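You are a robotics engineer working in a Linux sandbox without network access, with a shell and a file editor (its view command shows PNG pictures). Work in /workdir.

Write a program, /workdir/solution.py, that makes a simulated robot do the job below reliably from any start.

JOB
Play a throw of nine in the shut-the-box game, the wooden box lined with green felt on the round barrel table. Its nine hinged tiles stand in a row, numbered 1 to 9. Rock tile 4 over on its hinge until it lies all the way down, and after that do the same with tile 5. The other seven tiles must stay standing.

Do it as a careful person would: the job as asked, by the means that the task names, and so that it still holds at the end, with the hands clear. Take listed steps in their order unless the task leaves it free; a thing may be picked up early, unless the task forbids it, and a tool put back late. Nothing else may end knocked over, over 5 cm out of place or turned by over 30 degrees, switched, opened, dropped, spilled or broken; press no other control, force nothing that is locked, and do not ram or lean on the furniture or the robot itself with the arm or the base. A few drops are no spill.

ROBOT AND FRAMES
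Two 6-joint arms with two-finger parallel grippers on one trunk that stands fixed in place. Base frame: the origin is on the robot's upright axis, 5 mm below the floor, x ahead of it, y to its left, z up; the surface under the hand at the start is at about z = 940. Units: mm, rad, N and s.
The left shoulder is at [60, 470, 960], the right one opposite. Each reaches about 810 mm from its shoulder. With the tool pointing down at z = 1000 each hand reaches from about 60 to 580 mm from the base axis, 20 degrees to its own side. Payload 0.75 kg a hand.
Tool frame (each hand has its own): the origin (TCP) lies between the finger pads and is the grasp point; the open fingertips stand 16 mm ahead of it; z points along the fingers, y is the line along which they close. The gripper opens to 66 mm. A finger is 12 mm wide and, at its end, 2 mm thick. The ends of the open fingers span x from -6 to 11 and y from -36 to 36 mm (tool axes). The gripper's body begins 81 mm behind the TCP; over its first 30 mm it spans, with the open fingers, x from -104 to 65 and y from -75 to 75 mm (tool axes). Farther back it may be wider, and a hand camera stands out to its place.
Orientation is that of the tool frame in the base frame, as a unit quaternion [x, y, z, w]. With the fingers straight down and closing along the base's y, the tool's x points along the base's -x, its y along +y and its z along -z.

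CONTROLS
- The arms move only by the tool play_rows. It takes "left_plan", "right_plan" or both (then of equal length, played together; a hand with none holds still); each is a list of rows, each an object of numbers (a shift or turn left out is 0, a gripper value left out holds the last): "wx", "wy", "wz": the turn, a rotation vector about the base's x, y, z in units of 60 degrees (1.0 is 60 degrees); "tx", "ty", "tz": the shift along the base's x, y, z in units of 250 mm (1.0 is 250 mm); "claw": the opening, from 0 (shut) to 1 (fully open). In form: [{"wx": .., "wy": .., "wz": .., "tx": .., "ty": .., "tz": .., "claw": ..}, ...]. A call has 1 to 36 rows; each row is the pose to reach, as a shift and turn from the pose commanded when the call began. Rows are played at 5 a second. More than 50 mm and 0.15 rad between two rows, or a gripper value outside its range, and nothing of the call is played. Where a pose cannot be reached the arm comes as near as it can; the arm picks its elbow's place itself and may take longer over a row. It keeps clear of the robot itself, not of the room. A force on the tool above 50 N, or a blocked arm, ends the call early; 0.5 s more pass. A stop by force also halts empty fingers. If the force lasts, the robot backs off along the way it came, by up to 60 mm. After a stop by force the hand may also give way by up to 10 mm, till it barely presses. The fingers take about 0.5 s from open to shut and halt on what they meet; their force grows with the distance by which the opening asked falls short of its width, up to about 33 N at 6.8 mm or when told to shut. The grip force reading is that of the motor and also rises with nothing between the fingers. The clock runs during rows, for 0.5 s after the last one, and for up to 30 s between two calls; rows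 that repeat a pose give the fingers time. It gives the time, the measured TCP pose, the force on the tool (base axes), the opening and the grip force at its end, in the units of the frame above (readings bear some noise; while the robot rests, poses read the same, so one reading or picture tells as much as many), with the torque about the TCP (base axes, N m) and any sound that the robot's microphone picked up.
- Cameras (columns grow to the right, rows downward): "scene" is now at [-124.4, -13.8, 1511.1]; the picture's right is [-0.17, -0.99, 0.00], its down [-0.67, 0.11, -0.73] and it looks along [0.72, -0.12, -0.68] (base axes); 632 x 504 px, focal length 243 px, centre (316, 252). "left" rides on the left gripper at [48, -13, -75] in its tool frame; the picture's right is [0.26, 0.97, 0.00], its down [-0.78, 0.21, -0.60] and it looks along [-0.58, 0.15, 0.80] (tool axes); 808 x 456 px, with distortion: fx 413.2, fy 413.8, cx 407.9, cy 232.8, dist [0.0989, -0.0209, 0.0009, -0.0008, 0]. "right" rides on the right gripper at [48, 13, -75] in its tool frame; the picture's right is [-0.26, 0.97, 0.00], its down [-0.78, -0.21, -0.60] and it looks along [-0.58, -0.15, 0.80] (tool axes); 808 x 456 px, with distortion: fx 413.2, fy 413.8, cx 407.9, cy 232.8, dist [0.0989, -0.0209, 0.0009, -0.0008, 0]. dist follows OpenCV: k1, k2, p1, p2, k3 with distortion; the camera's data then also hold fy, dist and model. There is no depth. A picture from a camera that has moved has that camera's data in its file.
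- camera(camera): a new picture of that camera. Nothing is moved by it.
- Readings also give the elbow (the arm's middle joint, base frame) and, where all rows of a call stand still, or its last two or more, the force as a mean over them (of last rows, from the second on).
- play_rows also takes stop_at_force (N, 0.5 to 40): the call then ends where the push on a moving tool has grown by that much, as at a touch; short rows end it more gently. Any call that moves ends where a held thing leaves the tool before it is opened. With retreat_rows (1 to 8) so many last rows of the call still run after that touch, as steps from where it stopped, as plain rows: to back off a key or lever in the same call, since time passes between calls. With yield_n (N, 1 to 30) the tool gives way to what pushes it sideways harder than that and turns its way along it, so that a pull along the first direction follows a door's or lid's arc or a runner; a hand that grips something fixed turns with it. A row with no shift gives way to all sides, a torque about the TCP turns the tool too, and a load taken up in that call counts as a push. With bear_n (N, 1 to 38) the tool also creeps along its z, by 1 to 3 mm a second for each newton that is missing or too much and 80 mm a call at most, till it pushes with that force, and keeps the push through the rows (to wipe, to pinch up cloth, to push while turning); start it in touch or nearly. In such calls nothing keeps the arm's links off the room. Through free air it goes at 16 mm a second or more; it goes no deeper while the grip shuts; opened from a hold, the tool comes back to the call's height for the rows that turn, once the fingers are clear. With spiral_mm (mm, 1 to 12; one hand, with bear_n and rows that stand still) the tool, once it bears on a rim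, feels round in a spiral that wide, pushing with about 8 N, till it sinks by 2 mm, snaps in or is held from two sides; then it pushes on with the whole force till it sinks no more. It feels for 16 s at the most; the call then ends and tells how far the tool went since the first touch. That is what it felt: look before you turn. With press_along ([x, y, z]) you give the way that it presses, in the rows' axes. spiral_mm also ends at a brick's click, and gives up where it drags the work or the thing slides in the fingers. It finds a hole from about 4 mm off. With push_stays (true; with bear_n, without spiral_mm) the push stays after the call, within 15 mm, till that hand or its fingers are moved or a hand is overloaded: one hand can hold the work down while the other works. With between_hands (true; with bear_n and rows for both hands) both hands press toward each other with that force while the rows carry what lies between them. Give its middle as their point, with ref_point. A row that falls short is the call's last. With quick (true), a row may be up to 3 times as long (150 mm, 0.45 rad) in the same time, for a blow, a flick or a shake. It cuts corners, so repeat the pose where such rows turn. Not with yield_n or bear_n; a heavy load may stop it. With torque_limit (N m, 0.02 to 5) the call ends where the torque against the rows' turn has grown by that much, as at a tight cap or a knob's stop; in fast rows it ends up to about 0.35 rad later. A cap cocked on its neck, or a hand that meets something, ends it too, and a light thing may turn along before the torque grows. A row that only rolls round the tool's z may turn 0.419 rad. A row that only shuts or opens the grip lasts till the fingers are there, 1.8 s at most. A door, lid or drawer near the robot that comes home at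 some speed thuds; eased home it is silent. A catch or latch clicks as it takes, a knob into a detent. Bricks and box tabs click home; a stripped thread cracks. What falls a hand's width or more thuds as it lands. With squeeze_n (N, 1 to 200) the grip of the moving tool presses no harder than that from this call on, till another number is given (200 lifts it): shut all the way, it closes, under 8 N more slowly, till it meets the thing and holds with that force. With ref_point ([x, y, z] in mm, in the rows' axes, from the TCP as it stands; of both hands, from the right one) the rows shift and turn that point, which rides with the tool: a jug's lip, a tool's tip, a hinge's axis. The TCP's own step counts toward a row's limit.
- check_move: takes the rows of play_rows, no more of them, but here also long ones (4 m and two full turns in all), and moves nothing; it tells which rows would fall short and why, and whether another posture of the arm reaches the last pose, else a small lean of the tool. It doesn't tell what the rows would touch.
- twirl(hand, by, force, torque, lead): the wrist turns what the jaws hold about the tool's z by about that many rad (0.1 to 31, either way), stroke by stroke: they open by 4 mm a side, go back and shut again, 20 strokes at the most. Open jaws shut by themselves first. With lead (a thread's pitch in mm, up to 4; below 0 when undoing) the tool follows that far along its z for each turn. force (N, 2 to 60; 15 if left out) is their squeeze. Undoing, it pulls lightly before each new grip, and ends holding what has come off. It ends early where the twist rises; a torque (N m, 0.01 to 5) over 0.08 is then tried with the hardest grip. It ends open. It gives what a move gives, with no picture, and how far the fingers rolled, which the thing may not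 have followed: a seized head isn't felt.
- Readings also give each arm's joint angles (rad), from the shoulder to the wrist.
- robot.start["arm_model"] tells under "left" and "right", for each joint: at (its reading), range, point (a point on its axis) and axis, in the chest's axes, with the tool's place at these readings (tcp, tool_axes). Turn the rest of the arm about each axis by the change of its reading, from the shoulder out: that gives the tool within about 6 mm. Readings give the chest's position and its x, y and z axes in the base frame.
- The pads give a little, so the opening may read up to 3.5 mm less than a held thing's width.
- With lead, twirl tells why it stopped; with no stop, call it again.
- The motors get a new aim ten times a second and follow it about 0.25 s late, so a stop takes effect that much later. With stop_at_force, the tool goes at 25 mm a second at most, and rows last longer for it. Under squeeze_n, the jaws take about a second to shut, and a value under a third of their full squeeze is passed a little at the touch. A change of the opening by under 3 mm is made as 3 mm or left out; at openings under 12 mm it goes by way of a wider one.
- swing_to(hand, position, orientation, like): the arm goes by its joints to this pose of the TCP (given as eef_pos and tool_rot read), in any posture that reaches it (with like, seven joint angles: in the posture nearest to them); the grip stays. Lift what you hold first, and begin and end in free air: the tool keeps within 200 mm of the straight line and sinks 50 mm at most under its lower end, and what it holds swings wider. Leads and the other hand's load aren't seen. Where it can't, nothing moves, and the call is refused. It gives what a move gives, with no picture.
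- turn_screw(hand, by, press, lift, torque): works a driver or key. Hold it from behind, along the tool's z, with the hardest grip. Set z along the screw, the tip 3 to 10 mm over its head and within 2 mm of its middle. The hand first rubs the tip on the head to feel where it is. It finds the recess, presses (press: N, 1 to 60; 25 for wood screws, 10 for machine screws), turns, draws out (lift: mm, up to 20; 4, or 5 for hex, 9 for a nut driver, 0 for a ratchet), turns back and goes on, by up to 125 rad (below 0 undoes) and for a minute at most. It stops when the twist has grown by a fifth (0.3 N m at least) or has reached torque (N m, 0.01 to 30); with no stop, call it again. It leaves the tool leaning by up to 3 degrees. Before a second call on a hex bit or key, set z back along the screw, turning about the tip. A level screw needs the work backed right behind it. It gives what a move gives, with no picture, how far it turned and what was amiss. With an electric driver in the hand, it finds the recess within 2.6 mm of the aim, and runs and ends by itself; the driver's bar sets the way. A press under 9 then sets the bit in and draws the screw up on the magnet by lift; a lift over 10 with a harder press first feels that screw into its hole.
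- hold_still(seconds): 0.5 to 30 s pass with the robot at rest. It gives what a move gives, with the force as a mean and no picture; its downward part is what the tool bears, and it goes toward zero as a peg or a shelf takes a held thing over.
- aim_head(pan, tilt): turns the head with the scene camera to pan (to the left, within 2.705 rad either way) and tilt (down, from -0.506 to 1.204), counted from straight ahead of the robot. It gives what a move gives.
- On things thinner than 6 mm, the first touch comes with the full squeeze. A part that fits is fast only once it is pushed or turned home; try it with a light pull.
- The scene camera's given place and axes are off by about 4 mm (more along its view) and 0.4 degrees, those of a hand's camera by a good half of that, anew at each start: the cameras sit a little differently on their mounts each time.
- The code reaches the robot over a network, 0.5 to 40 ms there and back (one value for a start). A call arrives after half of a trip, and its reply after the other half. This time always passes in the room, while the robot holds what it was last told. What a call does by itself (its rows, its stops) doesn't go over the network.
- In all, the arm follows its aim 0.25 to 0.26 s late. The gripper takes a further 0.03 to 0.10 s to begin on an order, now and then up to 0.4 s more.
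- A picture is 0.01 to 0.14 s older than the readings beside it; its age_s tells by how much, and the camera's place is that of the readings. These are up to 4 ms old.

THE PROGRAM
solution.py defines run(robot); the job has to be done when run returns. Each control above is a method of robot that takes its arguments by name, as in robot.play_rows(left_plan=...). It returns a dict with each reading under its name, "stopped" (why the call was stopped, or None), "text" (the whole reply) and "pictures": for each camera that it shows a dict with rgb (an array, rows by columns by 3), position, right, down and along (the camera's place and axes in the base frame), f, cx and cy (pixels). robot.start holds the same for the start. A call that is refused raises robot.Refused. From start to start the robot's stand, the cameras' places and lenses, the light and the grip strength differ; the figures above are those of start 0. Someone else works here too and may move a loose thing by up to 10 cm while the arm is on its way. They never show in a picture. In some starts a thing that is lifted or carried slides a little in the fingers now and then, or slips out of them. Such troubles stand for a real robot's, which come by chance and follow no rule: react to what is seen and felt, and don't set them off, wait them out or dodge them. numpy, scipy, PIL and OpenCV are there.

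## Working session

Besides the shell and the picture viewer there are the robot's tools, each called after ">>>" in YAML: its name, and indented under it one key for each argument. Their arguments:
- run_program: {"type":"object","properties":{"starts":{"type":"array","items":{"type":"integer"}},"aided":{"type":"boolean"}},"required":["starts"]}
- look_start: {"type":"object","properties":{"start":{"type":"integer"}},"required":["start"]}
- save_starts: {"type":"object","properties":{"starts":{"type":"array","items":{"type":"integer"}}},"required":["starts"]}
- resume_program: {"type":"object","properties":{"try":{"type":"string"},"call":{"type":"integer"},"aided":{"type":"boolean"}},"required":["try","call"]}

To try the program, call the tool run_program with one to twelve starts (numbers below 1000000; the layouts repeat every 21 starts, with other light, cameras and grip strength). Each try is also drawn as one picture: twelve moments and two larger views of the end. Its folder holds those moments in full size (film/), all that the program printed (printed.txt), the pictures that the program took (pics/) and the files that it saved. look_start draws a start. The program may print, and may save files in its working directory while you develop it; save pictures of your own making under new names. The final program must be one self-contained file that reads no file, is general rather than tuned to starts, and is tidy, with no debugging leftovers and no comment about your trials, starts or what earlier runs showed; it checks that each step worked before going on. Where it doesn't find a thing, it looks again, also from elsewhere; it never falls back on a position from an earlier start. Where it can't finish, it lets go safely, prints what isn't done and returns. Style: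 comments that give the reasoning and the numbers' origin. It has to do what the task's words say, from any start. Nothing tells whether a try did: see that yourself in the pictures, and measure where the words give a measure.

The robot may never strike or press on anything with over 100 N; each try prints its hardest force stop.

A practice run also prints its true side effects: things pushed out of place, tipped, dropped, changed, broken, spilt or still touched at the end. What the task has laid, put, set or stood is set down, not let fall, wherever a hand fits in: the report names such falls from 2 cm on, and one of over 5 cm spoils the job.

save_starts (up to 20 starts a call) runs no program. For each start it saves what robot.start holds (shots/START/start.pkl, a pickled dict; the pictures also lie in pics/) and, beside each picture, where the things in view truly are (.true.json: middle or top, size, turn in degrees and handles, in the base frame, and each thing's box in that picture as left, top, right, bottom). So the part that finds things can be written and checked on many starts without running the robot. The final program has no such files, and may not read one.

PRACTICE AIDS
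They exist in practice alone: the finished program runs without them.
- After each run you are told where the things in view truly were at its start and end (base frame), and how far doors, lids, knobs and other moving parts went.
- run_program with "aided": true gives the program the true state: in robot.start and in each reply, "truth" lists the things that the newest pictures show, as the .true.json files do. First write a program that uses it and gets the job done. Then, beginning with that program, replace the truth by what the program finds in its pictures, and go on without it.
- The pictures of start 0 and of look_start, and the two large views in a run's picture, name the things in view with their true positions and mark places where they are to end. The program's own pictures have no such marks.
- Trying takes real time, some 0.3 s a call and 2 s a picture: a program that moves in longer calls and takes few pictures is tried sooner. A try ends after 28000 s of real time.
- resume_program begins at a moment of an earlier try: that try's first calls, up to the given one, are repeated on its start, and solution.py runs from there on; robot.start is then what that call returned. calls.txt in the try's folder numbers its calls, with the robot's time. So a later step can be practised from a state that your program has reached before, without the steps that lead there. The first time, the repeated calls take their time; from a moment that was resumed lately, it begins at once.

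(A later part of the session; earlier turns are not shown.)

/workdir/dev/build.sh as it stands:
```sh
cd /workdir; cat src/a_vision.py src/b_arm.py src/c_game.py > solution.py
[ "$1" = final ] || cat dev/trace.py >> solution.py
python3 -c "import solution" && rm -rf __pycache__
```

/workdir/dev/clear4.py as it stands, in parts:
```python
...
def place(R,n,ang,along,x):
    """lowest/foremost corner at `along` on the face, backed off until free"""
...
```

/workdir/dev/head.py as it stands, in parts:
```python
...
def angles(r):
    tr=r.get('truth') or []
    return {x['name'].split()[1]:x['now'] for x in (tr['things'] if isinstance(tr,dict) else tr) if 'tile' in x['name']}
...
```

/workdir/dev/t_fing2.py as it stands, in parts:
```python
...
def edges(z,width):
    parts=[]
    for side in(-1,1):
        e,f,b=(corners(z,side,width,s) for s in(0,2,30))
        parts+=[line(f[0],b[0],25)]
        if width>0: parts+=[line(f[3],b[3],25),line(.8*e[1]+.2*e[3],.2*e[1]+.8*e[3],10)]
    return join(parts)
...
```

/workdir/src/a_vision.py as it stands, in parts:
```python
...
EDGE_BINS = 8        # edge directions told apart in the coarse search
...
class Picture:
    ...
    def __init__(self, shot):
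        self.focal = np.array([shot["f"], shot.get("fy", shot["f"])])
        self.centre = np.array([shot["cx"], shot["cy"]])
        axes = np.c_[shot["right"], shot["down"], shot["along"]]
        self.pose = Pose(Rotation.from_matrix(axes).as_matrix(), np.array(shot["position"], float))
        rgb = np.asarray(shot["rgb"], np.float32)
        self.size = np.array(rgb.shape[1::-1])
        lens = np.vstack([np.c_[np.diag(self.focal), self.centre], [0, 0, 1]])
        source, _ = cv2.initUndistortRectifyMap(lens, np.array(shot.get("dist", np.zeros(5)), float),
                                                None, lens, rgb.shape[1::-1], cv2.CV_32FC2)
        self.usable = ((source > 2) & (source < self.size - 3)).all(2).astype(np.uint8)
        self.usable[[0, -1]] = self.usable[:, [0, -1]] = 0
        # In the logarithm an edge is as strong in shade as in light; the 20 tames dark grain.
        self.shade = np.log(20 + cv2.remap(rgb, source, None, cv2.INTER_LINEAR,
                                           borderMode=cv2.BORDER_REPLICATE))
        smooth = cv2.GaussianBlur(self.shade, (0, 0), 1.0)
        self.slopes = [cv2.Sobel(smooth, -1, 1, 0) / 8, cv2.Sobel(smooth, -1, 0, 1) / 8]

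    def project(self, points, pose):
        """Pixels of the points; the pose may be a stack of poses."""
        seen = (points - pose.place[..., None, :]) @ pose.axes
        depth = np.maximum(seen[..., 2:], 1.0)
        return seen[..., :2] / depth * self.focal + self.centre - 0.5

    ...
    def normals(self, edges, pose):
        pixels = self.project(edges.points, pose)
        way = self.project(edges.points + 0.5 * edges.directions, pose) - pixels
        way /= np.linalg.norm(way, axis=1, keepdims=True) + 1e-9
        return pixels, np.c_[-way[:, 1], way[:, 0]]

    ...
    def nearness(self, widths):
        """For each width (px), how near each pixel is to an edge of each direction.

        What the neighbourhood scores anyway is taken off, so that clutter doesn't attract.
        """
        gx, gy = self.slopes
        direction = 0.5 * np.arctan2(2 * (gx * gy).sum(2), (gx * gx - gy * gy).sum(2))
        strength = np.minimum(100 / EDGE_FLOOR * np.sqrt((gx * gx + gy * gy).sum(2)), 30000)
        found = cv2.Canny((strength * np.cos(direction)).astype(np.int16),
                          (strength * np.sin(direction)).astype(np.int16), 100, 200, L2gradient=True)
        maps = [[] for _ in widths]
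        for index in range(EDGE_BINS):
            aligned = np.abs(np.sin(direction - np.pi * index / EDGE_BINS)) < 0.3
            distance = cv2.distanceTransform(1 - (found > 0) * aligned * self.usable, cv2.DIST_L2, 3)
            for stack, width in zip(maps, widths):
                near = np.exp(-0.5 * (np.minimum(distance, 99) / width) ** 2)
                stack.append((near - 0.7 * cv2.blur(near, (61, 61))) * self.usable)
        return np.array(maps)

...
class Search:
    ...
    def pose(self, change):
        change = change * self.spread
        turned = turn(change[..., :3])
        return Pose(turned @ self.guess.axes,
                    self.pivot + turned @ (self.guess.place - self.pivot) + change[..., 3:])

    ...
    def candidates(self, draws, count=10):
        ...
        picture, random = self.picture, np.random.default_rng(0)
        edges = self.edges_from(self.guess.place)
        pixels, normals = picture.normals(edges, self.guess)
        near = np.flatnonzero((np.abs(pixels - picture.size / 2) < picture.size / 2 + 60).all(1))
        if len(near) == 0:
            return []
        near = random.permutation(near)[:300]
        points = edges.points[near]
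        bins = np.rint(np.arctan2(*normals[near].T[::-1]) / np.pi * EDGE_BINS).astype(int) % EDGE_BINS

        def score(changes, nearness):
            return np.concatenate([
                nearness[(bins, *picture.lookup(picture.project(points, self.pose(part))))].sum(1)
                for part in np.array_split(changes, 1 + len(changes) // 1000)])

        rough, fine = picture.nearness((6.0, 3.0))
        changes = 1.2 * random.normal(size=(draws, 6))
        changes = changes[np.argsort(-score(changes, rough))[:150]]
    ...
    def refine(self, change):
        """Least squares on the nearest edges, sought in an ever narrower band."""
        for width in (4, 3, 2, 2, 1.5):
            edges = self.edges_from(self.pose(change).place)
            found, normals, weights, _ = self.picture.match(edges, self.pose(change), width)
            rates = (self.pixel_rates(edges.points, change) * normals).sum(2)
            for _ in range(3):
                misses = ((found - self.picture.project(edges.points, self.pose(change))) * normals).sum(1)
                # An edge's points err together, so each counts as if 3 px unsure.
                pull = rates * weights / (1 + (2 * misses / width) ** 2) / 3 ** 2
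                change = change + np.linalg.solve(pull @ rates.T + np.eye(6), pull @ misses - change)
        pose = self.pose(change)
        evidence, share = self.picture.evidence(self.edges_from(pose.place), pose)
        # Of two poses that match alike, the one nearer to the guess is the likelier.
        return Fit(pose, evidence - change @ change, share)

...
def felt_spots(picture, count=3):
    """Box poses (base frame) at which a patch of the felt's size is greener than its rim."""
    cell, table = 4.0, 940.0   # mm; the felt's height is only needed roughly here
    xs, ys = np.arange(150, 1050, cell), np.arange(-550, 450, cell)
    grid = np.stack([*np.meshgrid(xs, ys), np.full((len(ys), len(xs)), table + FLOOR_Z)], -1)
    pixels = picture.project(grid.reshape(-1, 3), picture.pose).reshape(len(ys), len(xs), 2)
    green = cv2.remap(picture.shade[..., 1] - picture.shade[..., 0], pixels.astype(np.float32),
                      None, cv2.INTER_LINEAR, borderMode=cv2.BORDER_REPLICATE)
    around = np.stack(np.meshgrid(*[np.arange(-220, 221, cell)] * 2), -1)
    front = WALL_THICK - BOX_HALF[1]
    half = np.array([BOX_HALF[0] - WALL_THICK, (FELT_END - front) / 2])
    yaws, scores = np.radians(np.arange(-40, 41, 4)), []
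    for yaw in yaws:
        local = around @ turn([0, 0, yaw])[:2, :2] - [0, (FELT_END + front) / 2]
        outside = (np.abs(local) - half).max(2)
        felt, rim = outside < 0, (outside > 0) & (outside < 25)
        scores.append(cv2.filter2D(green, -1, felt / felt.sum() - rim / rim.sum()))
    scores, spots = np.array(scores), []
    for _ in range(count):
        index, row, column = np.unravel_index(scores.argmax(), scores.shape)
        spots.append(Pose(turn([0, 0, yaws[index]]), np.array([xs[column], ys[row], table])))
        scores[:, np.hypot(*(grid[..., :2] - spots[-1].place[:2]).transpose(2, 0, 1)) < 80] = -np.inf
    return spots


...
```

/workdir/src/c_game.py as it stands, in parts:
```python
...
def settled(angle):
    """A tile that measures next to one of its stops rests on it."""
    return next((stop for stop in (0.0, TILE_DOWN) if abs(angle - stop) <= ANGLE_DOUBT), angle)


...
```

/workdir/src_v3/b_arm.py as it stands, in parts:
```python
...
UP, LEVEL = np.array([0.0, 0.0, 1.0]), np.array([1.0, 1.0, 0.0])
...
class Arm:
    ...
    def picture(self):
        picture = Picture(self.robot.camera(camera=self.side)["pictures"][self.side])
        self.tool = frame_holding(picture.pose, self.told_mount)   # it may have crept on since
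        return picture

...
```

```bash
cd /workdir && cat src/b_arm.py
```

```text
# ---------------------------------------------------------------------------
# An arm
# ---------------------------------------------------------------------------
SHOULDERS = {"left": np.array([60.0, 470.0, 960.0]), "right": np.array([60.0, -470.0, 960.0])}
WRIST = np.array([0.0, 0.0, -200.0])   # the wrist's centre in the tool frame, from the arm model
# The wrist gets 605 mm from the shoulder, but near that, joint friction reads as a large force.
EASY_REACH = 578.0
SHOULDER_STIFFNESS = 150e3   # N mm/rad: at 770 mm a blocked tip gains 1 N per 4 mm of command
UP, LEVEL = np.array([0.0, 0.0, 1.0]), np.array([1.0, 1.0, 0.0])


class Trouble(Exception):
    """A step did not work out."""


def attitude(heading, tilt):
    """Tool axes with the fingers tilted from straight down toward a heading (degrees).

    The fingers close level, and the camera rides on their low side.
    """
    return turn([0, 0, np.radians(heading)]) @ turn([0, np.pi - np.radians(tilt), 0])


def change_between(start, end):
    """The shift and turn from one pose to another, as six numbers."""
    return np.r_[end.place - start.place, turn_between(start.axes, end.axes)]


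def beyond(error, allowed):
    """The part of an error that exceeds the size allowed."""
    return error * (1 - allowed / max(np.linalg.norm(error), allowed))


def play(robot, plans):
    """Plays the rows given for each arm together."""
    reply = robot.play_rows(**{arm.side + "_plan": rows for arm, rows in plans.items()})
    for arm in plans:
        arm.take_readings(reply)
    if reply["stopped"]:
        raise Trouble(reply["stopped"])


def drive(robot, changes):
    """Changes each arm's commanded pose by its six numbers."""
    shift, rotation = np.linalg.norm(np.reshape([*changes.values()], (-1, 2, 3)), axis=2).max(0)
    # Rows may be 50 mm and 0.15 rad apart; small moves are near things and go slower.
    count = int(1 + max(shift / 35, rotation / 0.11, min(shift / 8, 4)))
    shares = [*np.arange(1, count + 1) / count, 1.0]
    units = np.repeat([250, np.radians(60)], 3)
    plans = {}
    for arm, change in changes.items():
        arm.ordered = arm.ordered + change
        plans[arm] = [dict(zip(("tx", "ty", "tz", "wx", "wy", "wz"), (share * change / units).tolist()))
                      for share in shares]
    play(robot, plans)


class Arm:
    """Moves one fingertip in the base frame.

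    The readings are off by millimetres and degrees, so pictures keep a
    correction up to date: `offset` for the tip and `twist` for the axes.
    """

    def __init__(self, robot, side):
        self.robot, self.side, self.shoulder = robot, side, SHOULDERS[side]
        self.take_readings(robot.start)
        self.forget_correction()
        self.mark_unloaded()
        picture = Picture(robot.start["pictures"][side])
        self.told_mount, self.mount = seen_from(self.tool, picture.pose), None
        self.calibrate(picture)

    def take_readings(self, reply):
        self.tool = Pose(Rotation.from_quat(reply[self.side + "_tool_rot"]).as_matrix(),
                         np.array(reply[self.side + "_eef_pos"]))
        self.width = reply[self.side + "_grip_width"]
        self.force = np.linalg.norm(reply[self.side + "_wrist_force"])

    @property
    def tip(self):
        return self.tool.place + self.tool.axes @ TIP + self.offset

    @property
    def axes(self):
        return self.twist @ self.tool.axes

    # ----- the hand's camera -----

    def picture(self):
        picture = Picture(self.robot.camera(camera=self.side)["pictures"][self.side])
        self.tool = frame_holding(picture.pose, self.told_mount)   # it may have crept on since
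        return picture

    def calibrate(self, picture):
        """Finds how the camera sits on its mount, by the open fingers' outlines."""
        guess = self.told_mount
        fit = Search(picture, lambda eye: finger_edges(OPEN_WIDTH), guess, guess.place,
                     [0.25] * 3 + [2.5] * 3).best(2000)
        if fit.share > 0.6:
            self.mount = fit.pose

    def camera_pose(self):
        return Pose(self.axes @ self.mount.axes, self.tip + self.axes @ (self.mount.place - TIP))

    def correct(self, camera):
        """Takes on the correction by which the camera comes to lie where it was found."""
        true = frame_holding(camera, self.mount)
        self.offset = self.offset + true.place + true.axes @ TIP - self.tip
        self.twist = true.axes @ self.tool.axes.T

    def forget_correction(self):
        self.offset, self.twist = np.zeros(3), np.eye(3)

    # ----- reach -----

    def overreach(self, tip, axes):
        """By how much the wrist would lie beyond its easy reach in that pose."""
        wrist = tip - self.offset + self.twist.T @ axes @ (WRIST - TIP)
        return np.linalg.norm(wrist - self.shoulder) - EASY_REACH

    def reaching(self, tip, attitudes):
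        """The first of these attitudes in which the tip gets there."""
        for axes in attitudes:
            if self.overreach(tip, axes) <= 0:
                return axes
        raise Trouble(f"the {self.side} arm does not reach that far")

    # ----- changes of the command -----

    def lack(self, tip, axes):
        """What the tool still lacks of this pose."""
        axes = self.twist.T @ axes
        return change_between(self.tool, Pose(axes, tip - self.offset - axes @ TIP))

    def swing(self, shift):
        """A turn about the shoulder alone that moves the tip by `shift`, across the arm."""
        out = self.tip - self.shoulder
        rotation = np.cross(out, shift) / (out @ out)
        return np.r_[np.cross(rotation, self.tool.place - self.shoulder), rotation]

    def lean(self, force):
        """What makes a blocked tip push harder by `force`.

        The nearly straight arm is stiff along its length and soft across it.  Without
        this, a push would act along the arm and the tip would skid.
        """
        return self.swing(force * ((self.tip - self.shoulder) ** 2).sum() / SHOULDER_STIFFNESS)

    def mark_unloaded(self):
        self.unloaded, self.ordered = self.tool, np.zeros(6)

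    @property
    def strain(self):
        """How far the command has run ahead of the tool since it was last unloaded."""
        return self.ordered - change_between(self.unloaded, self.tool)

    def overwound(self, force):
        """The sideways strain beyond what this force needs, and 12 mm for steering.

        A tip that sticks lets it build up, and would spring that far when it slips.
        """
        across = np.cross(UP, self.tip - self.shoulder)
        surplus = (self.strain - self.lean(force))[:3] @ across * across / (across @ across)
        return self.swing(beyond(surplus, 12))

    # ----- moves -----

    def move(self, tip, axes, within=4.0):
        """Brings the tip to its place.

        Joint friction holds the tool up to 30 mm off its command.  Adding each
        remaining error to the command winds that up and never overshoots.
        """
        for _ in range(8):
            drive(self.robot, {self: self.lack(tip, axes)})
            if np.linalg.norm(self.tip - tip) < within:
                return
        if np.linalg.norm(self.tip - tip) > within + 4:
            raise Trouble(f"the {self.side} hand is held up")

    def lift(self, height):
        """Raises the tip to that height by turning the shoulder alone.

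        The shoulder has the most friction.  Unless it is already on its way up,
        it lags when the arm draws back, and the tip dips by some 25 mm.
        """
        for _ in range(6):
            if self.tip[2] < height:
                drive(self.robot, {self: self.swing((height + 10 - self.tip[2]) * UP)})
        if self.tip[2] < height:
            raise Trouble(f"the {self.side} hand is caught")

    def grip(self, width):
        if abs(self.width - width) > 3:
            play(self.robot, {self: [{"claw": width / OPEN_WIDTH}] * 4})
```

```bash
cd /workdir && cat src/c_game.py
```

```text
# ---------------------------------------------------------------------------
# The job
# ---------------------------------------------------------------------------
THROW = (4, 5)
ANGLE_DOUBT = 3.5   # degrees by which a tile's measured angle may be off

# Tips (base frame) that leave the head a free view and are well above the table.
PARKED = {"left": np.array([270.0, 400.0, 1140.0]), "right": np.array([270.0, -400.0, 1140.0])}
HEAD_VIEWS = [(-0.1, 0.68), (0.3, 0.8), (-0.5, 0.8)]   # pan and tilt: ahead, left, right
# A hand camera's views, each as tip (box frame), heading and tilt: of the whole row, so
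# that no tile is taken for its neighbour, and into the gap that tiles 4 and 5 leave.
RIGHT_ROW_VIEWS = [([-145, -15, 115], 36, 30), ([-120, -55, 135], 45, 32)]
LEFT_ROW_VIEWS = [([-120, 160, 105], -52, 28), ([-135, 140, 115], -42, 30)]
LEFT_GAP_VIEWS = [([-42, 155, 100], -55, 33), ([-70, 140, 110], -50, 28)]
# How far a hand may be off (degrees, mm) after a long move, a short one, and a mere step.
WIDE, NARROW, TIGHT = [3] * 3 + [12] * 3, [1.2] * 3 + [4] * 3, [0.4] * 3 + [1.2] * 3
CLEAR_HEIGHT = 90.0   # box frame; the standing tiles are 66 mm high

# The right hand pinches the front wall, if it can in line with tiles 4 and 5.
PINCH_XS, PINCH_Y = [-17.0, -55.0, -95.0, -135.0], WALL_THICK / 2 - BOX_HALF[1]
PINCH_OPENING = 36.0   # 13 mm of play on each side of the wall; more would come near the dice
# Forces (N).  A hinge takes up to about 20 at the tile's top, but the free box slides at 2.
HOLD_DOWN, FORCE_LIMIT, FORCE_STEP = 20.0, 26.0, 2.0
SEATING_FORCES = [12.0, 18.0, 24.0, 24.0]   # each further stroke presses the tile home harder
READING_LIMIT = 40.0   # the reading includes the joints' friction; at 50 the robot stops itself

# The left hand points along its own arm.  Its finger then slants over the lower neighbour:
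# with these tilts (degrees) and this shift (mm) it clears a standing tile 3 by 6 mm.
STROKE_HEADING = -55.0
STROKE_TILT = {4: 30.0, 5: 35.0}
STROKE_SHIFT = {4: 3.0, 5: 0.0}
# The middle of the fingers' end keeps this far from the hinge, early and late in the stroke:
# a long lever that leaves 6 mm from the corner in touch to the tile's top.
STROKE_RADII = [36.5, 39.0]
STROKE_RESERVE = 20.0   # mm of reach left unused: the elbow's friction then reads 6 N lower

Path = namedtuple("Path", "angles tips")


def stroke_path(tile):
    """Where the shut fingers' tip goes (box frame) as it rocks the tile, and the tile's angles."""
    end = np.vstack([finger_corners(side, 0, 0) - TIP for side in (-1, 1)])
    end = end @ attitude(STROKE_HEADING, STROKE_TILT[tile]).T
    angles, tips = np.arange(0, TILE_DOWN + 10, 2), []
    for angle in angles:
        proud = ((end.mean(0) - end) @ tile_block(tile, angle).axes[:, 1]).max()
        radius = np.interp(angle, [40, 100], STROKE_RADII)
        tips.append(tile_point(tile, angle, radius, TILE_THICK / 2 + proud) - end.mean(0))
    lead_in = [tips[0] + [0, gap, 0] for gap in range(18, 0, -2)]
    tips = np.array(lead_in + tips) + [STROKE_SHIFT[tile], 0, 0]
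    return Path(np.r_[np.zeros(len(lead_in)), angles], tips)


def bearings(path, tip, touch):
    """The angle at the path's nearest point, the way on, and the way back onto the path.

    The tip meets the tile at the angle `touch`.
    """
    index = np.linalg.norm(path.tips - tip, axis=1)[:-1].argmin()
    ahead = path.tips[index + 1] - path.tips[index]
    ahead /= np.linalg.norm(ahead)
    aside = path.tips[index] - tip
    aside -= ahead * (aside @ ahead)
    if path.angles[index] >= touch - ANGLE_DOUBT:
        # Steered up or outward, a tip under load rides over the tile's top.
        outward = np.cross(ahead, [1, 0, 0])
        aside -= outward * np.clip(aside @ outward, 0, 5)
        ahead[2] = min(ahead[2], 0)
    return path.angles[index], ahead, aside


def push_direction(angle):
    """Level at first, straight down at last, and in between about square to the tile."""
    return turn([np.interp(angle, [30, 95], [0, np.pi / 2]), 0, 0]) @ [0, -1, 0]


def settled(angle):
    """A tile that measures next to one of its stops rests on it."""
    return next((stop for stop in (0.0, TILE_DOWN) if abs(angle - stop) <= ANGLE_DOUBT), angle)


def apart(first, second):
    """Whether two poses of the box differ by over two fifths of the 5 cm or 30 degrees allowed."""
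    change = change_between(first, second)
    return np.linalg.norm(change[:2]) > 20 or abs(change[5]) > np.radians(12)


class Game:
    def __init__(self, robot):
        self.robot = robot
        self.left, self.right = Arm(robot, "left"), Arm(robot, "right")
        self.angles = dict.fromkeys(TILES, 0.0)   # a tile being moved is left out
        # A stroke that feels the tile's stop settles the matter; two that don't will also do.
        self.strokes_due = dict.fromkeys(THROW, 2)
        self.box = None                           # its pose now
        self.home = None                          # its pose when it was first taken hold of
        self.pinch_xs = list(PINCH_XS)
        self.holding = False

    def to_base(self, point):
        return self.box.place + self.box.axes @ np.asarray(point, float)

    def tip_of(self, arm):
        return self.box.axes.T @ (arm.tip - self.box.place)

    def undone(self):
        return [tile for tile in THROW
                if self.angles.get(tile) != TILE_DOWN or self.strokes_due[tile] > 0]

    def out_of_place(self):
        return self.home is not None and apart(self.box, self.home)

    # ----- seeing -----

    def locate(self):
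        """Finds the box with the head's camera: to 25 mm along its view, 10 mm across it."""
        for pan, tilt in HEAD_VIEWS:
            self.robot.aim_head(pan=pan, tilt=tilt)
            picture = Picture(self.robot.camera(camera="scene")["pictures"]["scene"])
            box, fit = find_box(picture, self.angles, self.box)
            if fit.share > CHANCE + 0.1:
                self.box = box
                return
        raise Trouble("the game is not in view")

    def look(self, arm, spread, measure=(), counting=False):
        """Finds where a hand truly is against the box, and those tiles' angles."""
        picture = arm.picture()
        picture.mask_fingers(arm.mount, arm.width)

        def search(guess, spread):
            return Search(picture, lambda eye: box_edges(self.angles, eye), guess,
                          self.tip_of(arm), spread).best(20000 if spread is WIDE else 4000)

        fit = search(seen_from(self.box, arm.camera_pose()), spread)
        if counting:
            # One tile looks like the next.  The row's ends and gaps tell which fit is right.
            fit = best_of(search(Pose(fit.pose.axes, fit.pose.place + [shift, 0, 0]), NARROW)
                          for shift in (-TILE_PITCH, 0, TILE_PITCH))
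        # The wider the search, the better the best of its wrong poses matches.
        if fit.share < CHANCE + (0.2 if spread is WIDE else 0.13) or fit.evidence < 30:
            return False
        arm.correct(Pose(self.box.axes @ fit.pose.axes, self.to_base(fit.pose.place)))
        found = {tile: measure_tile(picture, fit.pose, self.angles, tile) for tile in measure}
        self.angles.update({tile: settled(angle) for tile, angle in found.items() if angle is not None})
        return None not in found.values()

    def survey(self, arm, views, measure=()):
        """Looks from one view after the other, till one shows the box and those tiles."""
        for point, heading, least_tilt in views:
            tip = self.to_base(point)
            attitudes = [self.box.axes @ attitude(heading, tilt) for tilt in range(least_tilt, 65)]
            arm.move(tip, arm.reaching(tip, attitudes), within=12)
            arm.grip(OPEN_WIDTH)
            if arm.mount is None:
                arm.calibrate(arm.picture())
            if arm.mount is not None and self.look(arm, WIDE, measure, counting=True):
                return
        raise Trouble(f"the {arm.side} hand's camera does not make out the game")

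    def approach(self, arm, point, axes, within):
        """Goes to a point near the box and checks that the box is still where it was."""
        arm.move(self.to_base(point), axes, within)
        if not (self.look(arm, NARROW) or self.look(arm, WIDE)):
            raise Trouble(f"the {arm.side} hand has lost sight of the game")

    # ----- the right hand: holding and sliding the box -----

    def choose_pinch(self):
        """The best place on the wall and steepest attitude that reach the box, also at home."""
        for x in self.pinch_xs:
            for tilt in range(25, 51):   # beyond 50 degrees the camera comes near the wall
                if all(self.right.overreach(box.place + box.axes @ [x, PINCH_Y, 40],
                                            box.axes @ attitude(0, tilt)) <= 0
                       for box in (self.box, self.home or self.box)):
                    return x, self.box.axes @ attitude(0, tilt)
        raise Trouble("the game is out of reach")

    def hold(self):
        """Pinches the front wall, 15 mm deep."""
        arm, (x, axes) = self.right, self.choose_pinch()
        self.approach(arm, [x - 40, PINCH_Y, 85], axes, within=8)
        self.approach(arm, [x - 15, PINCH_Y, 50], axes, within=4)
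        arm.grip(PINCH_OPENING)
        try:
            arm.move(self.to_base([x, PINCH_Y, WALL_HIGH - 15]), axes, within=2.5)
            self.holding = True
            arm.grip(0)
            self.check_pinch()
        except Trouble:
            self.pinch_xs.sort(key=lambda other: other == x)   # a die may lie there: try it last
            raise
        expected = self.box
        self.locate()
        if apart(self.box, expected):
            raise Trouble("the game has been moved")
        self.home = self.home or self.box

    def check_pinch(self):
        if abs(self.right.width - WALL_THICK) > 4:
            raise Trouble("the right hand does not have the front wall")

    def drive_holding(self, changes):
        """Drives the arms; the box goes where the right hand goes."""
        start = self.right.tip
        try:
            drive(self.robot, changes)
        finally:
            self.box = Pose(self.box.axes, self.box.place + (self.right.tip - start) * LEVEL)

    def slide(self, goal):
        """Slides the held box over the table to that pose, 20 mm at a time."""
        arm, start = self.right, self.box
        shift, rotation = change_between(start, goal).reshape(2, 3) * [LEVEL, UP]
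        travel = np.linalg.norm(shift) + BOX_HALF[0] * np.linalg.norm(rotation)
        if travel < 6:
            return
        hand = seen_from(start, Pose(arm.axes, arm.tip))
        arm.mark_unloaded()
        for share in [*np.linspace(0, 1, 2 + int(travel / 20))[1:], 1, 1]:
            axes = turn(share * rotation) @ start.axes
            tip = start.place + share * shift + axes @ hand.place
            # A command that lies 20 mm low makes sure that the box is never lifted.
            weight = arm.lean(-UP * (arm.strain[2] > -20))
            self.drive_holding({arm: arm.lack(tip, axes @ hand.axes) + weight})
        self.drive_holding({arm: -arm.strain})
        self.check_pinch()
        if np.linalg.norm(arm.tip - tip) > 12:
            raise Trouble("the game did not slide along")

    def bring_within_reach(self, tile):
        """Slides the box toward the left shoulder, as far as that tile's stroke needs."""
        arm, axes = self.left, self.box.axes @ attitude(STROKE_HEADING, STROKE_TILT[tile])
        tips = [self.to_base(tip) for tip in stroke_path(tile).tips]
        toward, shift = (arm.shoulder - tips[-1]) * LEVEL, np.zeros(3)
        while max(arm.overreach(tip + shift, axes) for tip in tips) > -STROKE_RESERVE:
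            shift += 2 * toward / np.linalg.norm(toward)
        self.slide(Pose(self.box.axes, self.box.place + shift))

    def stay(self, held):
        """What keeps the right hand near its pose.  Within 4 mm the table's friction does."""
        tip = self.right.tip
        return self.right.lack(tip + beyond((held.place - tip) * LEVEL, 4), held.axes)

    def press_box_down(self):
        """Pressed onto the table, the box neither jumps nor swivels about the pinch."""
        arm = self.right
        held = Pose(arm.axes, arm.tip)
        arm.mark_unloaded()
        for _ in range(4):
            self.drive_holding({arm: self.stay(held) + arm.lean(-UP * HOLD_DOWN / 4)})

    # ----- the left hand: rocking a tile -----

    def push_along(self, path, axes, touch, seating):
        """Follows the path in short steps, pushing harder only while the tip is held up.

        Tells whether it ended with a lying tile that more force no longer moves.  Both arms
        are wound up like springs, so it also ends after a slip, rather than steer under load.
        """
        arm, holder = self.left, self.right
        held = Pose(holder.axes, holder.tip)
        force, push, stalls, blind_steps = 0.0, np.zeros(3), 0, 0
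        for _ in range(70):
            tip = self.tip_of(arm)
            angle, ahead, aside = bearings(path, tip, touch)
            firm = (stalls > 2 and force >= seating) or (stalls > 0 and arm.force > READING_LIMIT)
            seated = firm and angle > TILE_DOWN - 12
            slipped = np.linalg.norm(aside) > 8 or np.linalg.norm((holder.tip - held.place)[:2]) > 12
            if seated or slipped or force >= FORCE_LIMIT or blind_steps > 5:
                return seated
            force += FORCE_STEP if stalls else 0
            more = self.box.axes @ push_direction(angle) * force - push
            goal = self.to_base(tip + beyond(aside, 2) + ahead * (2 if stalls else 4))
            # The right hand leans against half of the push; friction bears the rest.
            self.drive_holding({arm: arm.lack(goal, axes) + arm.lean(more) - arm.overwound(push),
                                holder: self.stay(held) - holder.lean(more * LEVEL / 2)})
            push += more
            stalls = 0 if (self.tip_of(arm) - tip) @ ahead > 1.2 else stalls + 1
            # The load bends the arm by millimetres, so look again after every other step.
            blind_steps = 0 if blind_steps and self.look(arm, TIGHT) else blind_steps + 1
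        return False

    def stroke(self, tile, seating):
        """Comes down behind the tile, pushes it over and lifts the hand clear again."""
        arm, path = self.left, stroke_path(tile)
        axes = self.box.axes @ attitude(STROKE_HEADING, STROKE_TILT[tile])
        self.approach(arm, path.tips[0] + [-40, 55, 40], axes, within=10)
        arm.grip(0)
        self.approach(arm, path.tips[0] + [-14, 22, 10], axes, within=5)
        self.press_box_down()
        self.approach(arm, path.tips[0], axes, within=3)
        touch = self.angles.pop(tile)
        arm.mark_unloaded()
        self.strokes_due[tile] -= 2 if self.push_along(path, axes, touch, seating) else 1
        # Both arms ease off together, or one would shove the box against the other.
        self.drive_holding({each: -each.strain for each in (self.left, self.right)})
        arm.lift(self.box.place[2] + CLEAR_HEIGHT)

    def lay_down(self, tile):
        for seating in SEATING_FORCES:
            self.check_pinch()
            self.bring_within_reach(tile)
            self.stroke(tile, seating)
            self.survey(self.left, LEFT_GAP_VIEWS, [tile])
            if tile not in self.undone():
                return
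        raise Trouble(f"tile {tile} stopped at {self.angles[tile]:.0f} degrees")

    # ----- the whole -----

    def park(self, arm):
        if arm is self.right and self.holding:
            arm.grip(PINCH_OPENING)
            self.holding = False
        if self.box is not None:
            arm.lift(self.box.place[2] + CLEAR_HEIGHT)
        if np.linalg.norm(arm.tip - PARKED[arm.side]) > 50:
            arm.move(PARKED[arm.side], attitude(0, 0), within=40)
        arm.forget_correction()

    def advance(self, playing):
        """Looks afresh and does what is left.  Tells whether that look found nothing left."""
        self.park(self.left)
        self.park(self.right)
        self.locate()
        self.survey(self.right, RIGHT_ROW_VIEWS, TILES)
        tiles = self.undone() if playing else []
        if not tiles and not self.out_of_place():
            return True
        self.hold()
        if tiles:
            # Most of the right hand's correction is the head's error, which both hands share.
            self.left.offset = self.right.offset
            self.bring_within_reach(tiles[0])
            self.locate()
            self.survey(self.left, LEFT_ROW_VIEWS)
            for tile in tiles:
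                self.lay_down(tile)
            self.park(self.left)
            self.locate()
        self.slide(self.home)
        return False

    def shortcomings(self):
        found = [f"tile {tile} does not lie all the way down" for tile in self.undone()]
        found += [f"tile {tile} does not stand" for tile, angle in self.angles.items()
                  if tile not in THROW and angle > 2 * ANGLE_DOUBT]
        if self.out_of_place():
            found.append("the game is not back in its place")
        return found


def run(robot):
    game = Game(robot)
    # Up to five goes at the tiles; two more only put the box back and check.
    for playing in [True] * 5 + [False] * 2:
        try:
            if game.advance(playing):
                break
        except (Trouble, robot.Refused) as trouble:
            print(f"Starting over: {trouble}")
    shortcomings = game.shortcomings()
    for arm in (game.left, game.right):
        try:
            game.park(arm)
        except (Trouble, robot.Refused) as trouble:
            shortcomings.append(f"the {arm.side} hand is not clear ({trouble})")
    print("Not done: " + "; ".join(shortcomings) if shortcomings
          else "Done: tiles 4 and 5 lie down and the others stand.")
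```

```bash
cd /workdir && sh dev/build.sh final; rm -f trace.txt; wc -l solution.py; awk 'length>100 {print FILENAME": "FNR": "length}' solution.py; grep -n -i -E "truth|trace|open\(|debug|pickle" solution.py; python3 -m pyflakes solution.py 2>&1 | head; tail -25 solution.py
```

```text
998 solution.py
solution.py: 201: 101
solution.py: 248: 101
solution.py: 252: 101
solution.py: 322: 102
solution.py: 354: 107
solution.py: 357: 101
solution.py: 401: 101
solution.py: 483: 104
solution.py: 773: 104
solution.py: 897: 101
python3.13: No module named pyflakes
        found = [f"tile {tile} does not lie all the way down" for tile in self.undone()]
        found += [f"tile {tile} does not stand" for tile, angle in self.angles.items()
                  if tile not in THROW and angle > 2 * ANGLE_DOUBT]
        if self.out_of_place():
            found.append("the game is not back in its place")
        return found


def run(robot):
    game = Game(robot)
    # Up to five goes at the tiles; two more only put the box back and check.
    for playing in [True] * 5 + [False] * 2:
        try:
            if game.advance(playing):
                break
        except (Trouble, robot.Refused) as trouble:
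            print(f"Starting over: {trouble}")
    shortcomings = game.shortcomings()
    for arm in (game.left, game.right):
        try:
            game.park(arm)
        except (Trouble, robot.Refused) as trouble:
            shortcomings.append(f"the {arm.side} hand is not clear ({trouble})")
    print("Not done: " + "; ".join(shortcomings) if shortcomings
          else "Done: tiles 4 and 5 lie down and the others stand.")
```

```bash
cd /workdir && python3 - <<'E'
import re
def sub(f, a, b):
    s=open(f).read(); assert s.count(a)==1,(f,a,s.count(a)); open(f,'w').write(s.replace(a,b))
A,B,C='src/a_vision.py','src/b_arm.py','src/c_game.py'
sub(A,'''        source, _ = cv2.initUndistortRectifyMap(lens, np.array(shot.get("dist", np.zeros(5)), float),
                                                None, lens, rgb.shape[1::-1], cv2.CV_32FC2)
''','''        distortion = np.array(shot.get("dist", np.zeros(5)), float)
        source, _ = cv2.initUndistortRectifyMap(lens, distortion, None, lens, rgb.shape[1::-1],
                                                cv2.CV_32FC2)
''')
sub(A,'''                          (strength * np.sin(direction)).astype(np.int16), 100, 200, L2gradient=True)
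''','''                          (strength * np.sin(direction)).astype(np.int16),
                          100, 200, L2gradient=True) > 0
''')
sub(A,'''1 - (found > 0) * aligned * self.usable''','''1 - found * aligned * self.usable''')
sub(A,'''        bins = np.rint(np.arctan2(*normals[near].T[::-1]) / np.pi * EDGE_BINS).astype(int) % EDGE_BINS
''','''        directions = np.arctan2(normals[near, 1], normals[near, 0])
        bins = np.rint(directions / np.pi * EDGE_BINS).astype(int) % EDGE_BINS
''')
sub(A,'''                misses = ((found - self.picture.project(edges.points, self.pose(change))) * normals).sum(1)
''','''                pixels = self.picture.project(edges.points, self.pose(change))
                misses = ((found - pixels) * normals).sum(1)
''')
sub(A,'''                change = change + np.linalg.solve(pull @ rates.T + np.eye(6), pull @ misses - change)
''','''                step = np.linalg.solve(pull @ rates.T + np.eye(6), pull @ misses - change)
                change = change + step
''')
sub(A,'''        scores[:, np.hypot(*(grid[..., :2] - spots[-1].place[:2]).transpose(2, 0, 1)) < 80] = -np.inf
''','''        scores[:, np.linalg.norm(grid[..., :2] - spots[-1].place[:2], axis=2) < 80] = -np.inf
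''')
sub(B,'''    units = np.repeat([250, np.radians(60)], 3)
''','''    keys, units = ("tx", "ty", "tz", "wx", "wy", "wz"), np.repeat([250, np.radians(60)], 3)
''')
sub(B,'''        plans[arm] = [dict(zip(("tx", "ty", "tz", "wx", "wy", "wz"), (share * change / units).tolist()))
                      for share in shares]
''','''        plans[arm] = [dict(zip(keys, (share * change / units).tolist())) for share in shares]
''')
sub(C,'''        self.angles.update({tile: settled(angle) for tile, angle in found.items() if angle is not None})
''','''        self.angles.update({tile: settled(angle) for tile, angle in found.items()
                            if angle is not None})
''')
sub(C,'''            slipped = np.linalg.norm(aside) > 8 or np.linalg.norm((holder.tip - held.place)[:2]) > 12
''','''            dragged = np.linalg.norm((holder.tip - held.place) * LEVEL)
            slipped = np.linalg.norm(aside) > 8 or dragged > 12
''')
E
sh dev/build.sh final; rm -f trace.txt; awk 'length>100 {print FILENAME": "FNR": "length}' solution.py; md5sum solution.py
```

```text
70337ef35a0ba519b9a12b0c5932b14c  solution.py
```

>>> run_program:
  starts: [1000,1001,1002,1003,1004,1005]
  aided: false

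```text
start 1000: the program ran to its end; ended at 229 s after 183 calls; force stops 0; side effects: none; picture: runs/025_start1000/film.png
truly, at the start (base frame, mm): number four tile middle [563.0, -42.0, 968.0], turned to -0.0 degrees (shut 0.0, open 105.0); number five tile middle [597.0, -46.0, 968.0], turned to -0.0 degrees (shut 0.0, open 105.0); number one tile middle [462.0, -31.0, 968.0], turned to -0.0 degrees (shut 0.0, open 105.0); cork coaster middle [435.0, 226.0, 928.0], turned 174.0 degrees; number two tile middle [496.0, -35.0, 968.0], turned to -0.0 degrees (shut 0.0, open 105.0); die middle [545.0, -158.0, 942.0], turned -161.0 degrees; number three tile middle [530.0, -39.0, 968.0], turned to -0.0 degrees (shut 0.0, open 105.0); dice game middle [590.0, -113.0, 941.0], turned -6.0 degrees; die middle [636.0, -148.0, 942.0], turned -121.0 degrees; number six tile middle [631.0, -50.0, 968.0], turned to -0.0 degrees (shut 0.0, open 105.0); number seven tile middle [665.0, -53.0, 968.0], turned to -0.0 degrees (shut 0.0, open 105.0)
truly, at the end (base frame, mm): number four tile middle [562.0, -68.0, 950.0], turned to 105.0 degrees (shut 0.0, open 105.0); number five tile middle [596.0, -72.0, 950.0], turned to 105.0 degrees (shut 0.0, open 105.0); cork coaster middle [435.0, 226.0, 928.0], turned 174.0 degrees; die middle [546.0, -156.0, 942.0], turned -162.0 degrees
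truly, parts that move: number four tile turns from 0 (shut) to 105 (open) degrees: -0 at the start, -0 to 105 on the way, 105 at the end; number five tile turns from 0 (shut) to 105 (open) degrees: -0 at the start, -0 to 105 on the way, 105 at the end; number one tile turns from 0 (shut) to 105 (open) degrees: -0 at the start, -0 to -0 on the way, -0 at the end; number two tile turns from 0 (shut) to 105 (open) degrees: -0 at the start, -0 to -0 on the way, -0 at the end; number three tile turns from 0 (shut) to 105 (open) degrees: -0 at the start, -0 to -0 on the way, -0 at the end; number six tile turns from 0 (shut) to 105 (open) degrees: -0 at the start, -0 to -0 on the way, -0 at the end; number seven tile turns from 0 (shut) to 105 (open) degrees: -0 at the start, -0 to -0 on the way, -0 at the end; number eight tile turns from 0 (shut) to 105 (open) degrees: -0 at the start, -0 to -0 on the way, -0 at the end
Done: tiles 4 and 5 lie down and the others stand.

start 1001: the program ran to its end; ended at 220 s after 173 calls; force stops 0; side effects: none; picture: runs/025_start1001/film.png
truly, at the start (base frame, mm): number four tile middle [514.0, 62.0, 970.0], turned to -0.0 degrees (shut 0.0, open 105.0); number five tile middle [548.0, 65.0, 970.0], turned to -0.0 degrees (shut 0.0, open 105.0); number one tile middle [413.0, 53.0, 970.0], turned to -0.0 degrees (shut 0.0, open 105.0); number two tile middle [447.0, 56.0, 970.0], turned to -0.0 degrees (shut 0.0, open 105.0); cork coaster middle [336.0, 300.0, 930.0], turned -175.0 degrees; number three tile middle [480.0, 59.0, 970.0], turned to -0.0 degrees (shut 0.0, open 105.0); die middle [519.0, -56.0, 944.0], turned -150.0 degrees; number six tile middle [582.0, 68.0, 970.0], turned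 to -0.0 degrees (shut 0.0, open 105.0); dice game middle [554.0, -2.0, 943.0], turned 5.0 degrees; number seven tile middle [616.0, 71.0, 970.0], turned to -0.0 degrees (shut 0.0, open 105.0); table menu middle [571.0, 371.0, 1006.0], turned -145.0 degrees; die middle [607.0, -28.0, 944.0], turned -110.0 degrees; number eight tile middle [650.0, 74.0, 970.0], turned to -0.0 degrees (shut 0.0, open 105.0); number nine tile middle [684.0, 77.0, 970.0], turned to -0.0 degrees (shut 0.0, open 105.0)
truly, at the end (base frame, mm): number four tile middle [514.0, 33.0, 952.0], turned to 105.0 degrees (shut 0.0, open 105.0); number five tile middle [548.0, 35.0, 952.0], turned to 105.0 degrees (shut 0.0, open 105.0); cork coaster middle [336.0, 300.0, 930.0], turned -175.0 degrees; table menu middle [571.0, 371.0, 1006.0], turned -145.0 degrees; number one tile middle [410.0, 52.0, 970.0], turned to -0.0 degrees (shut 0.0, open 105.0); number two tile middle [444.0, 55.0, 970.0], turned to -0.0 degrees (shut 0.0, open 105.0); number three tile middle [478.0, 58.0, 970.0], turned to -0.0 degrees (shut 0.0, open 105.0)
truly, parts that move: number four tile turns from 0 (shut) to 105 (open) degrees: -0 at the start, -0 to 105 on the way, 105 at the end; number five tile turns from 0 (shut) to 105 (open) degrees: -0 at the start, -0 to 105 on the way, 105 at the end; number one tile turns from 0 (shut) to 105 (open) degrees: -0 at the start, -0 to -0 on the way, -0 at the end; number two tile turns from 0 (shut) to 105 (open) degrees: -0 at the start, -0 to -0 on the way, -0 at the end; number three tile turns from 0 (shut) to 105 (open) degrees: -0 at the start, -0 to -0 on the way, -0 at the end; number six tile turns from 0 (shut) to 105 (open) degrees: -0 at the start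, -0 to -0 on the way, -0 at the end; number seven tile turns from 0 (shut) to 105 (open) degrees: -0 at the start, -0 to -0 on the way, -0 at the end; number eight tile turns from 0 (shut) to 105 (open) degrees: -0 at the start, -0 to -0 on the way, -0 at the end
Done: tiles 4 and 5 lie down and the others stand.

start 1002: the program ran to its end; ended at 221 s after 174 calls; force stops 0; side effects: none; picture: runs/025_start1002/film.png
truly, at the start (base frame, mm): number four tile middle [582.0, 2.0, 976.0], turned to -0.0 degrees (shut 0.0, open 105.0); number five tile middle [616.0, 4.0, 976.0], turned to -0.0 degrees (shut 0.0, open 105.0); number one tile middle [480.0, -4.0, 976.0], turned to -0.0 degrees (shut 0.0, open 105.0); cork coaster middle [411.0, 245.0, 936.0], turned -177.0 degrees; number two tile middle [514.0, -2.0, 976.0], turned to -0.0 degrees (shut 0.0, open 105.0); number three tile middle [548.0, 0.0, 976.0], turned to -0.0 degrees (shut 0.0, open 105.0); die middle [583.0, -115.0, 951.0], turned -152.0 degrees; dice game middle [620.0, -63.0, 950.0], turned 3.0 degrees; number six tile middle [650.0, 6.0, 976.0], turned to -0.0 degrees (shut 0.0, open 105.0)
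truly, at the end (base frame, mm): number four tile middle [588.0, -27.0, 958.0], turned to 105.0 degrees (shut 0.0, open 105.0); number five tile middle [622.0, -25.0, 958.0], turned to 105.0 degrees (shut 0.0, open 105.0); cork coaster middle [411.0, 245.0, 936.0], turned -177.0 degrees; table menu middle [648.0, 309.0, 1013.0], turned -147.0 degrees
truly, parts that move: number four tile turns from 0 (shut) to 105 (open) degrees: -0 at the start, -0 to 105 on the way, 105 at the end; number five tile turns from 0 (shut) to 105 (open) degrees: -0 at the start, -0 to 105 on the way, 105 at the end; number one tile turns from 0 (shut) to 105 (open) degrees: -0 at the start, -0 to -0 on the way, -0 at the end; number two tile turns from 0 (shut) to 105 (open) degrees: -0 at the start, -0 to -0 on the way, -0 at the end; number three tile turns from 0 (shut) to 105 (open) degrees: -0 at the start, -0 to -0 on the way, -0 at the end; number six tile turns from 0 (shut) to 105 (open) degrees: -0 at the start, -0 to -0 on the way, -0 at the end; number seven tile turns from 0 (shut) to 105 (open) degrees: -0 at the start, -0 to -0 on the way, -0 at the end; number eight tile turns from 0 (shut) to 105 (open) degrees: -0 at the start, -0 to -0 on the way, -0 at the end
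Done: tiles 4 and 5 lie down and the others stand.

start 1003: the program ran to its end; ended at 233 s after 189 calls; force stops 0; side effects: none; picture: runs/025_start1003/film.png
truly, at the start (base frame, mm): number four tile middle [586.0, -42.0, 982.0], turned to -0.0 degrees (shut 0.0, open 105.0); number five tile middle [620.0, -43.0, 982.0], turned to -0.0 degrees (shut 0.0, open 105.0); cork coaster middle [436.0, 214.0, 941.0], turned 179.0 degrees; number one tile middle [484.0, -40.0, 982.0], turned to -0.0 degrees (shut 0.0, open 105.0); number two tile middle [518.0, -41.0, 982.0], turned to -0.0 degrees (shut 0.0, open 105.0); number three tile middle [552.0, -42.0, 982.0], turned to -0.0 degrees (shut 0.0, open 105.0); die middle [577.0, -159.0, 956.0], turned -156.0 degrees; dice game middle [619.0, -110.0, 955.0], turned -1.0 degrees; number six tile middle [654.0, -44.0, 982.0], turned to -0.0 degrees (shut 0.0, open 105.0)
truly, at the end (base frame, mm): number four tile middle [582.0, -69.0, 964.0], turned to 105.0 degrees (shut 0.0, open 105.0); number five tile middle [616.0, -69.0, 964.0], turned to 105.0 degrees (shut 0.0, open 105.0); cork coaster middle [436.0, 214.0, 941.0], turned 179.0 degrees; die middle [577.0, -158.0, 956.0], turned -155.0 degrees
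truly, parts that move: number four tile turns from 0 (shut) to 105 (open) degrees: -0 at the start, -0 to 105 on the way, 105 at the end; number five tile turns from 0 (shut) to 105 (open) degrees: -0 at the start, -0 to 105 on the way, 105 at the end; number one tile turns from 0 (shut) to 105 (open) degrees: -0 at the start, -0 to -0 on the way, -0 at the end; number two tile turns from 0 (shut) to 105 (open) degrees: -0 at the start, -0 to -0 on the way, -0 at the end; number three tile turns from 0 (shut) to 105 (open) degrees: -0 at the start, -0 to -0 on the way, -0 at the end; number six tile turns from 0 (shut) to 105 (open) degrees: -0 at the start, -0 to -0 on the way, -0 at the end; number seven tile turns from 0 (shut) to 105 (open) degrees: -0 at the start, -0 to -0 on the way, -0 at the end; number eight tile turns from 0 (shut) to 105 (open) degrees: -0 at the start, -0 to -0 on the way, -0 at the end
Done: tiles 4 and 5 lie down and the others stand.

start 1004: the program ran to its end; ended at 223 s after 180 calls; force stops 0; side effects: none; picture: runs/025_start1004/film.png
truly, at the start (base frame, mm): number four tile middle [563.0, 1.0, 977.0], turned to -0.0 degrees (shut 0.0, open 105.0); number five tile middle [597.0, 1.0, 977.0], turned to -0.0 degrees (shut 0.0, open 105.0); number one tile middle [461.0, 3.0, 977.0], turned to -0.0 degrees (shut 0.0, open 105.0); cork coaster middle [410.0, 256.0, 936.0], turned 179.0 degrees; number two tile middle [495.0, 2.0, 977.0], turned to -0.0 degrees (shut 0.0, open 105.0); number three tile middle [529.0, 2.0, 977.0], turned to -0.0 degrees (shut 0.0, open 105.0); die middle [555.0, -116.0, 951.0], turned -156.0 degrees; dice game middle [596.0, -66.0, 950.0], turned -1.0 degrees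; number six tile middle [631.0, 1.0, 977.0], turned to -0.0 degrees (shut 0.0, open 105.0); die middle [646.0, -97.0, 951.0], turned -116.0 degrees; number seven tile middle [665.0, 0.0, 977.0], turned to -0.0 degrees (shut 0.0, open 105.0)
truly, at the end (base frame, mm): number four tile middle [564.0, -26.0, 959.0], turned to 105.0 degrees (shut 0.0, open 105.0); number five tile middle [598.0, -26.0, 959.0], turned to 105.0 degrees (shut 0.0, open 105.0); cork coaster middle [410.0, 256.0, 936.0], turned 179.0 degrees; table menu middle [650.0, 303.0, 1013.0], turned -151.0 degrees
truly, parts that move: number four tile turns from 0 (shut) to 105 (open) degrees: -0 at the start, -0 to 105 on the way, 105 at the end; number five tile turns from 0 (shut) to 105 (open) degrees: -0 at the start, -0 to 105 on the way, 105 at the end; number one tile turns from 0 (shut) to 105 (open) degrees: -0 at the start, -0 to -0 on the way, 0 at the end; number two tile turns from 0 (shut) to 105 (open) degrees: -0 at the start, -0 to -0 on the way, 0 at the end; number three tile turns from 0 (shut) to 105 (open) degrees: -0 at the start, -0 to -0 on the way, 0 at the end; number six tile turns from 0 (shut) to 105 (open) degrees: -0 at the start, -0 to -0 on the way, -0 at the end; number seven tile turns from 0 (shut) to 105 (open) degrees: -0 at the start, -0 to -0 on the way, -0 at the end; number eight tile turns from 0 (shut) to 105 (open) degrees: -0 at the start, -0 to -0 on the way, -0 at the end
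Done: tiles 4 and 5 lie down and the others stand.

start 1005: the program ran to its end; ended at 227 s after 180 calls; force stops 0; side effects: none; picture: runs/025_start1005/film.png
truly, at the start (base frame, mm): number four tile middle [529.0, -49.0, 985.0], turned to -0.0 degrees (shut 0.0, open 105.0); number five tile middle [563.0, -52.0, 985.0], turned to -0.0 degrees (shut 0.0, open 105.0); number one tile middle [428.0, -39.0, 985.0], turned to -0.0 degrees (shut 0.0, open 105.0); cork coaster middle [398.0, 218.0, 945.0], turned 174.0 degrees; number two tile middle [461.0, -42.0, 985.0], turned to -0.0 degrees (shut 0.0, open 105.0); die middle [512.0, -165.0, 960.0], turned -161.0 degrees; number three tile middle [495.0, -45.0, 985.0], turned to -0.0 degrees (shut 0.0, open 105.0); dice game middle [556.0, -119.0, 959.0], turned -6.0 degrees; die middle [603.0, -153.0, 960.0], turned -121.0 degrees; number six tile middle [597.0, -55.0, 985.0], turned to -0.0 degrees (shut 0.0, open 105.0); number seven tile middle [631.0, -58.0, 985.0], turned to -0.0 degrees (shut 0.0, open 105.0); number eight tile middle [664.0, -62.0, 985.0], turned to -0.0 degrees (shut 0.0, open 105.0); table menu middle [642.0, 245.0, 1022.0], turned -156.0 degrees
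truly, at the end (base frame, mm): number four tile middle [526.0, -78.0, 967.0], turned to 105.0 degrees (shut 0.0, open 105.0); number five tile middle [560.0, -82.0, 967.0], turned to 105.0 degrees (shut 0.0, open 105.0); cork coaster middle [398.0, 218.0, 945.0], turned 174.0 degrees; die middle [512.0, -166.0, 960.0], turned -161.0 degrees; number one tile middle [428.0, -40.0, 985.0], turned to -0.0 degrees (shut 0.0, open 105.0); number two tile middle [462.0, -44.0, 985.0], turned to -0.0 degrees (shut 0.0, open 105.0); table menu middle [642.0, 245.0, 1022.0], turned -156.0 degrees; dice game middle [556.0, -121.0, 959.0], turned -6.0 degrees; number three tile middle [495.0, -47.0, 985.0], turned to -0.0 degrees (shut 0.0, open 105.0)
truly, parts that move: number four tile turns from 0 (shut) to 105 (open) degrees: -0 at the start, -0 to 105 on the way, 105 at the end; number five tile turns from 0 (shut) to 105 (open) degrees: -0 at the start, -0 to 105 on the way, 105 at the end; number one tile turns from 0 (shut) to 105 (open) degrees: -0 at the start, -0 to -0 on the way, -0 at the end; number two tile turns from 0 (shut) to 105 (open) degrees: -0 at the start, -0 to -0 on the way, -0 at the end; number three tile turns from 0 (shut) to 105 (open) degrees: -0 at the start, -0 to -0 on the way, -0 at the end; number six tile turns from 0 (shut) to 105 (open) degrees: -0 at the start, -0 to -0 on the way, -0 at the end; number seven tile turns from 0 (shut) to 105 (open) degrees: -0 at the start, -0 to -0 on the way, -0 at the end; number eight tile turns from 0 (shut) to 105 (open) degrees: -0 at the start, -0 to -0 on the way, -0 at the end
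Done: tiles 4 and 5 lie down and the others stand.
```

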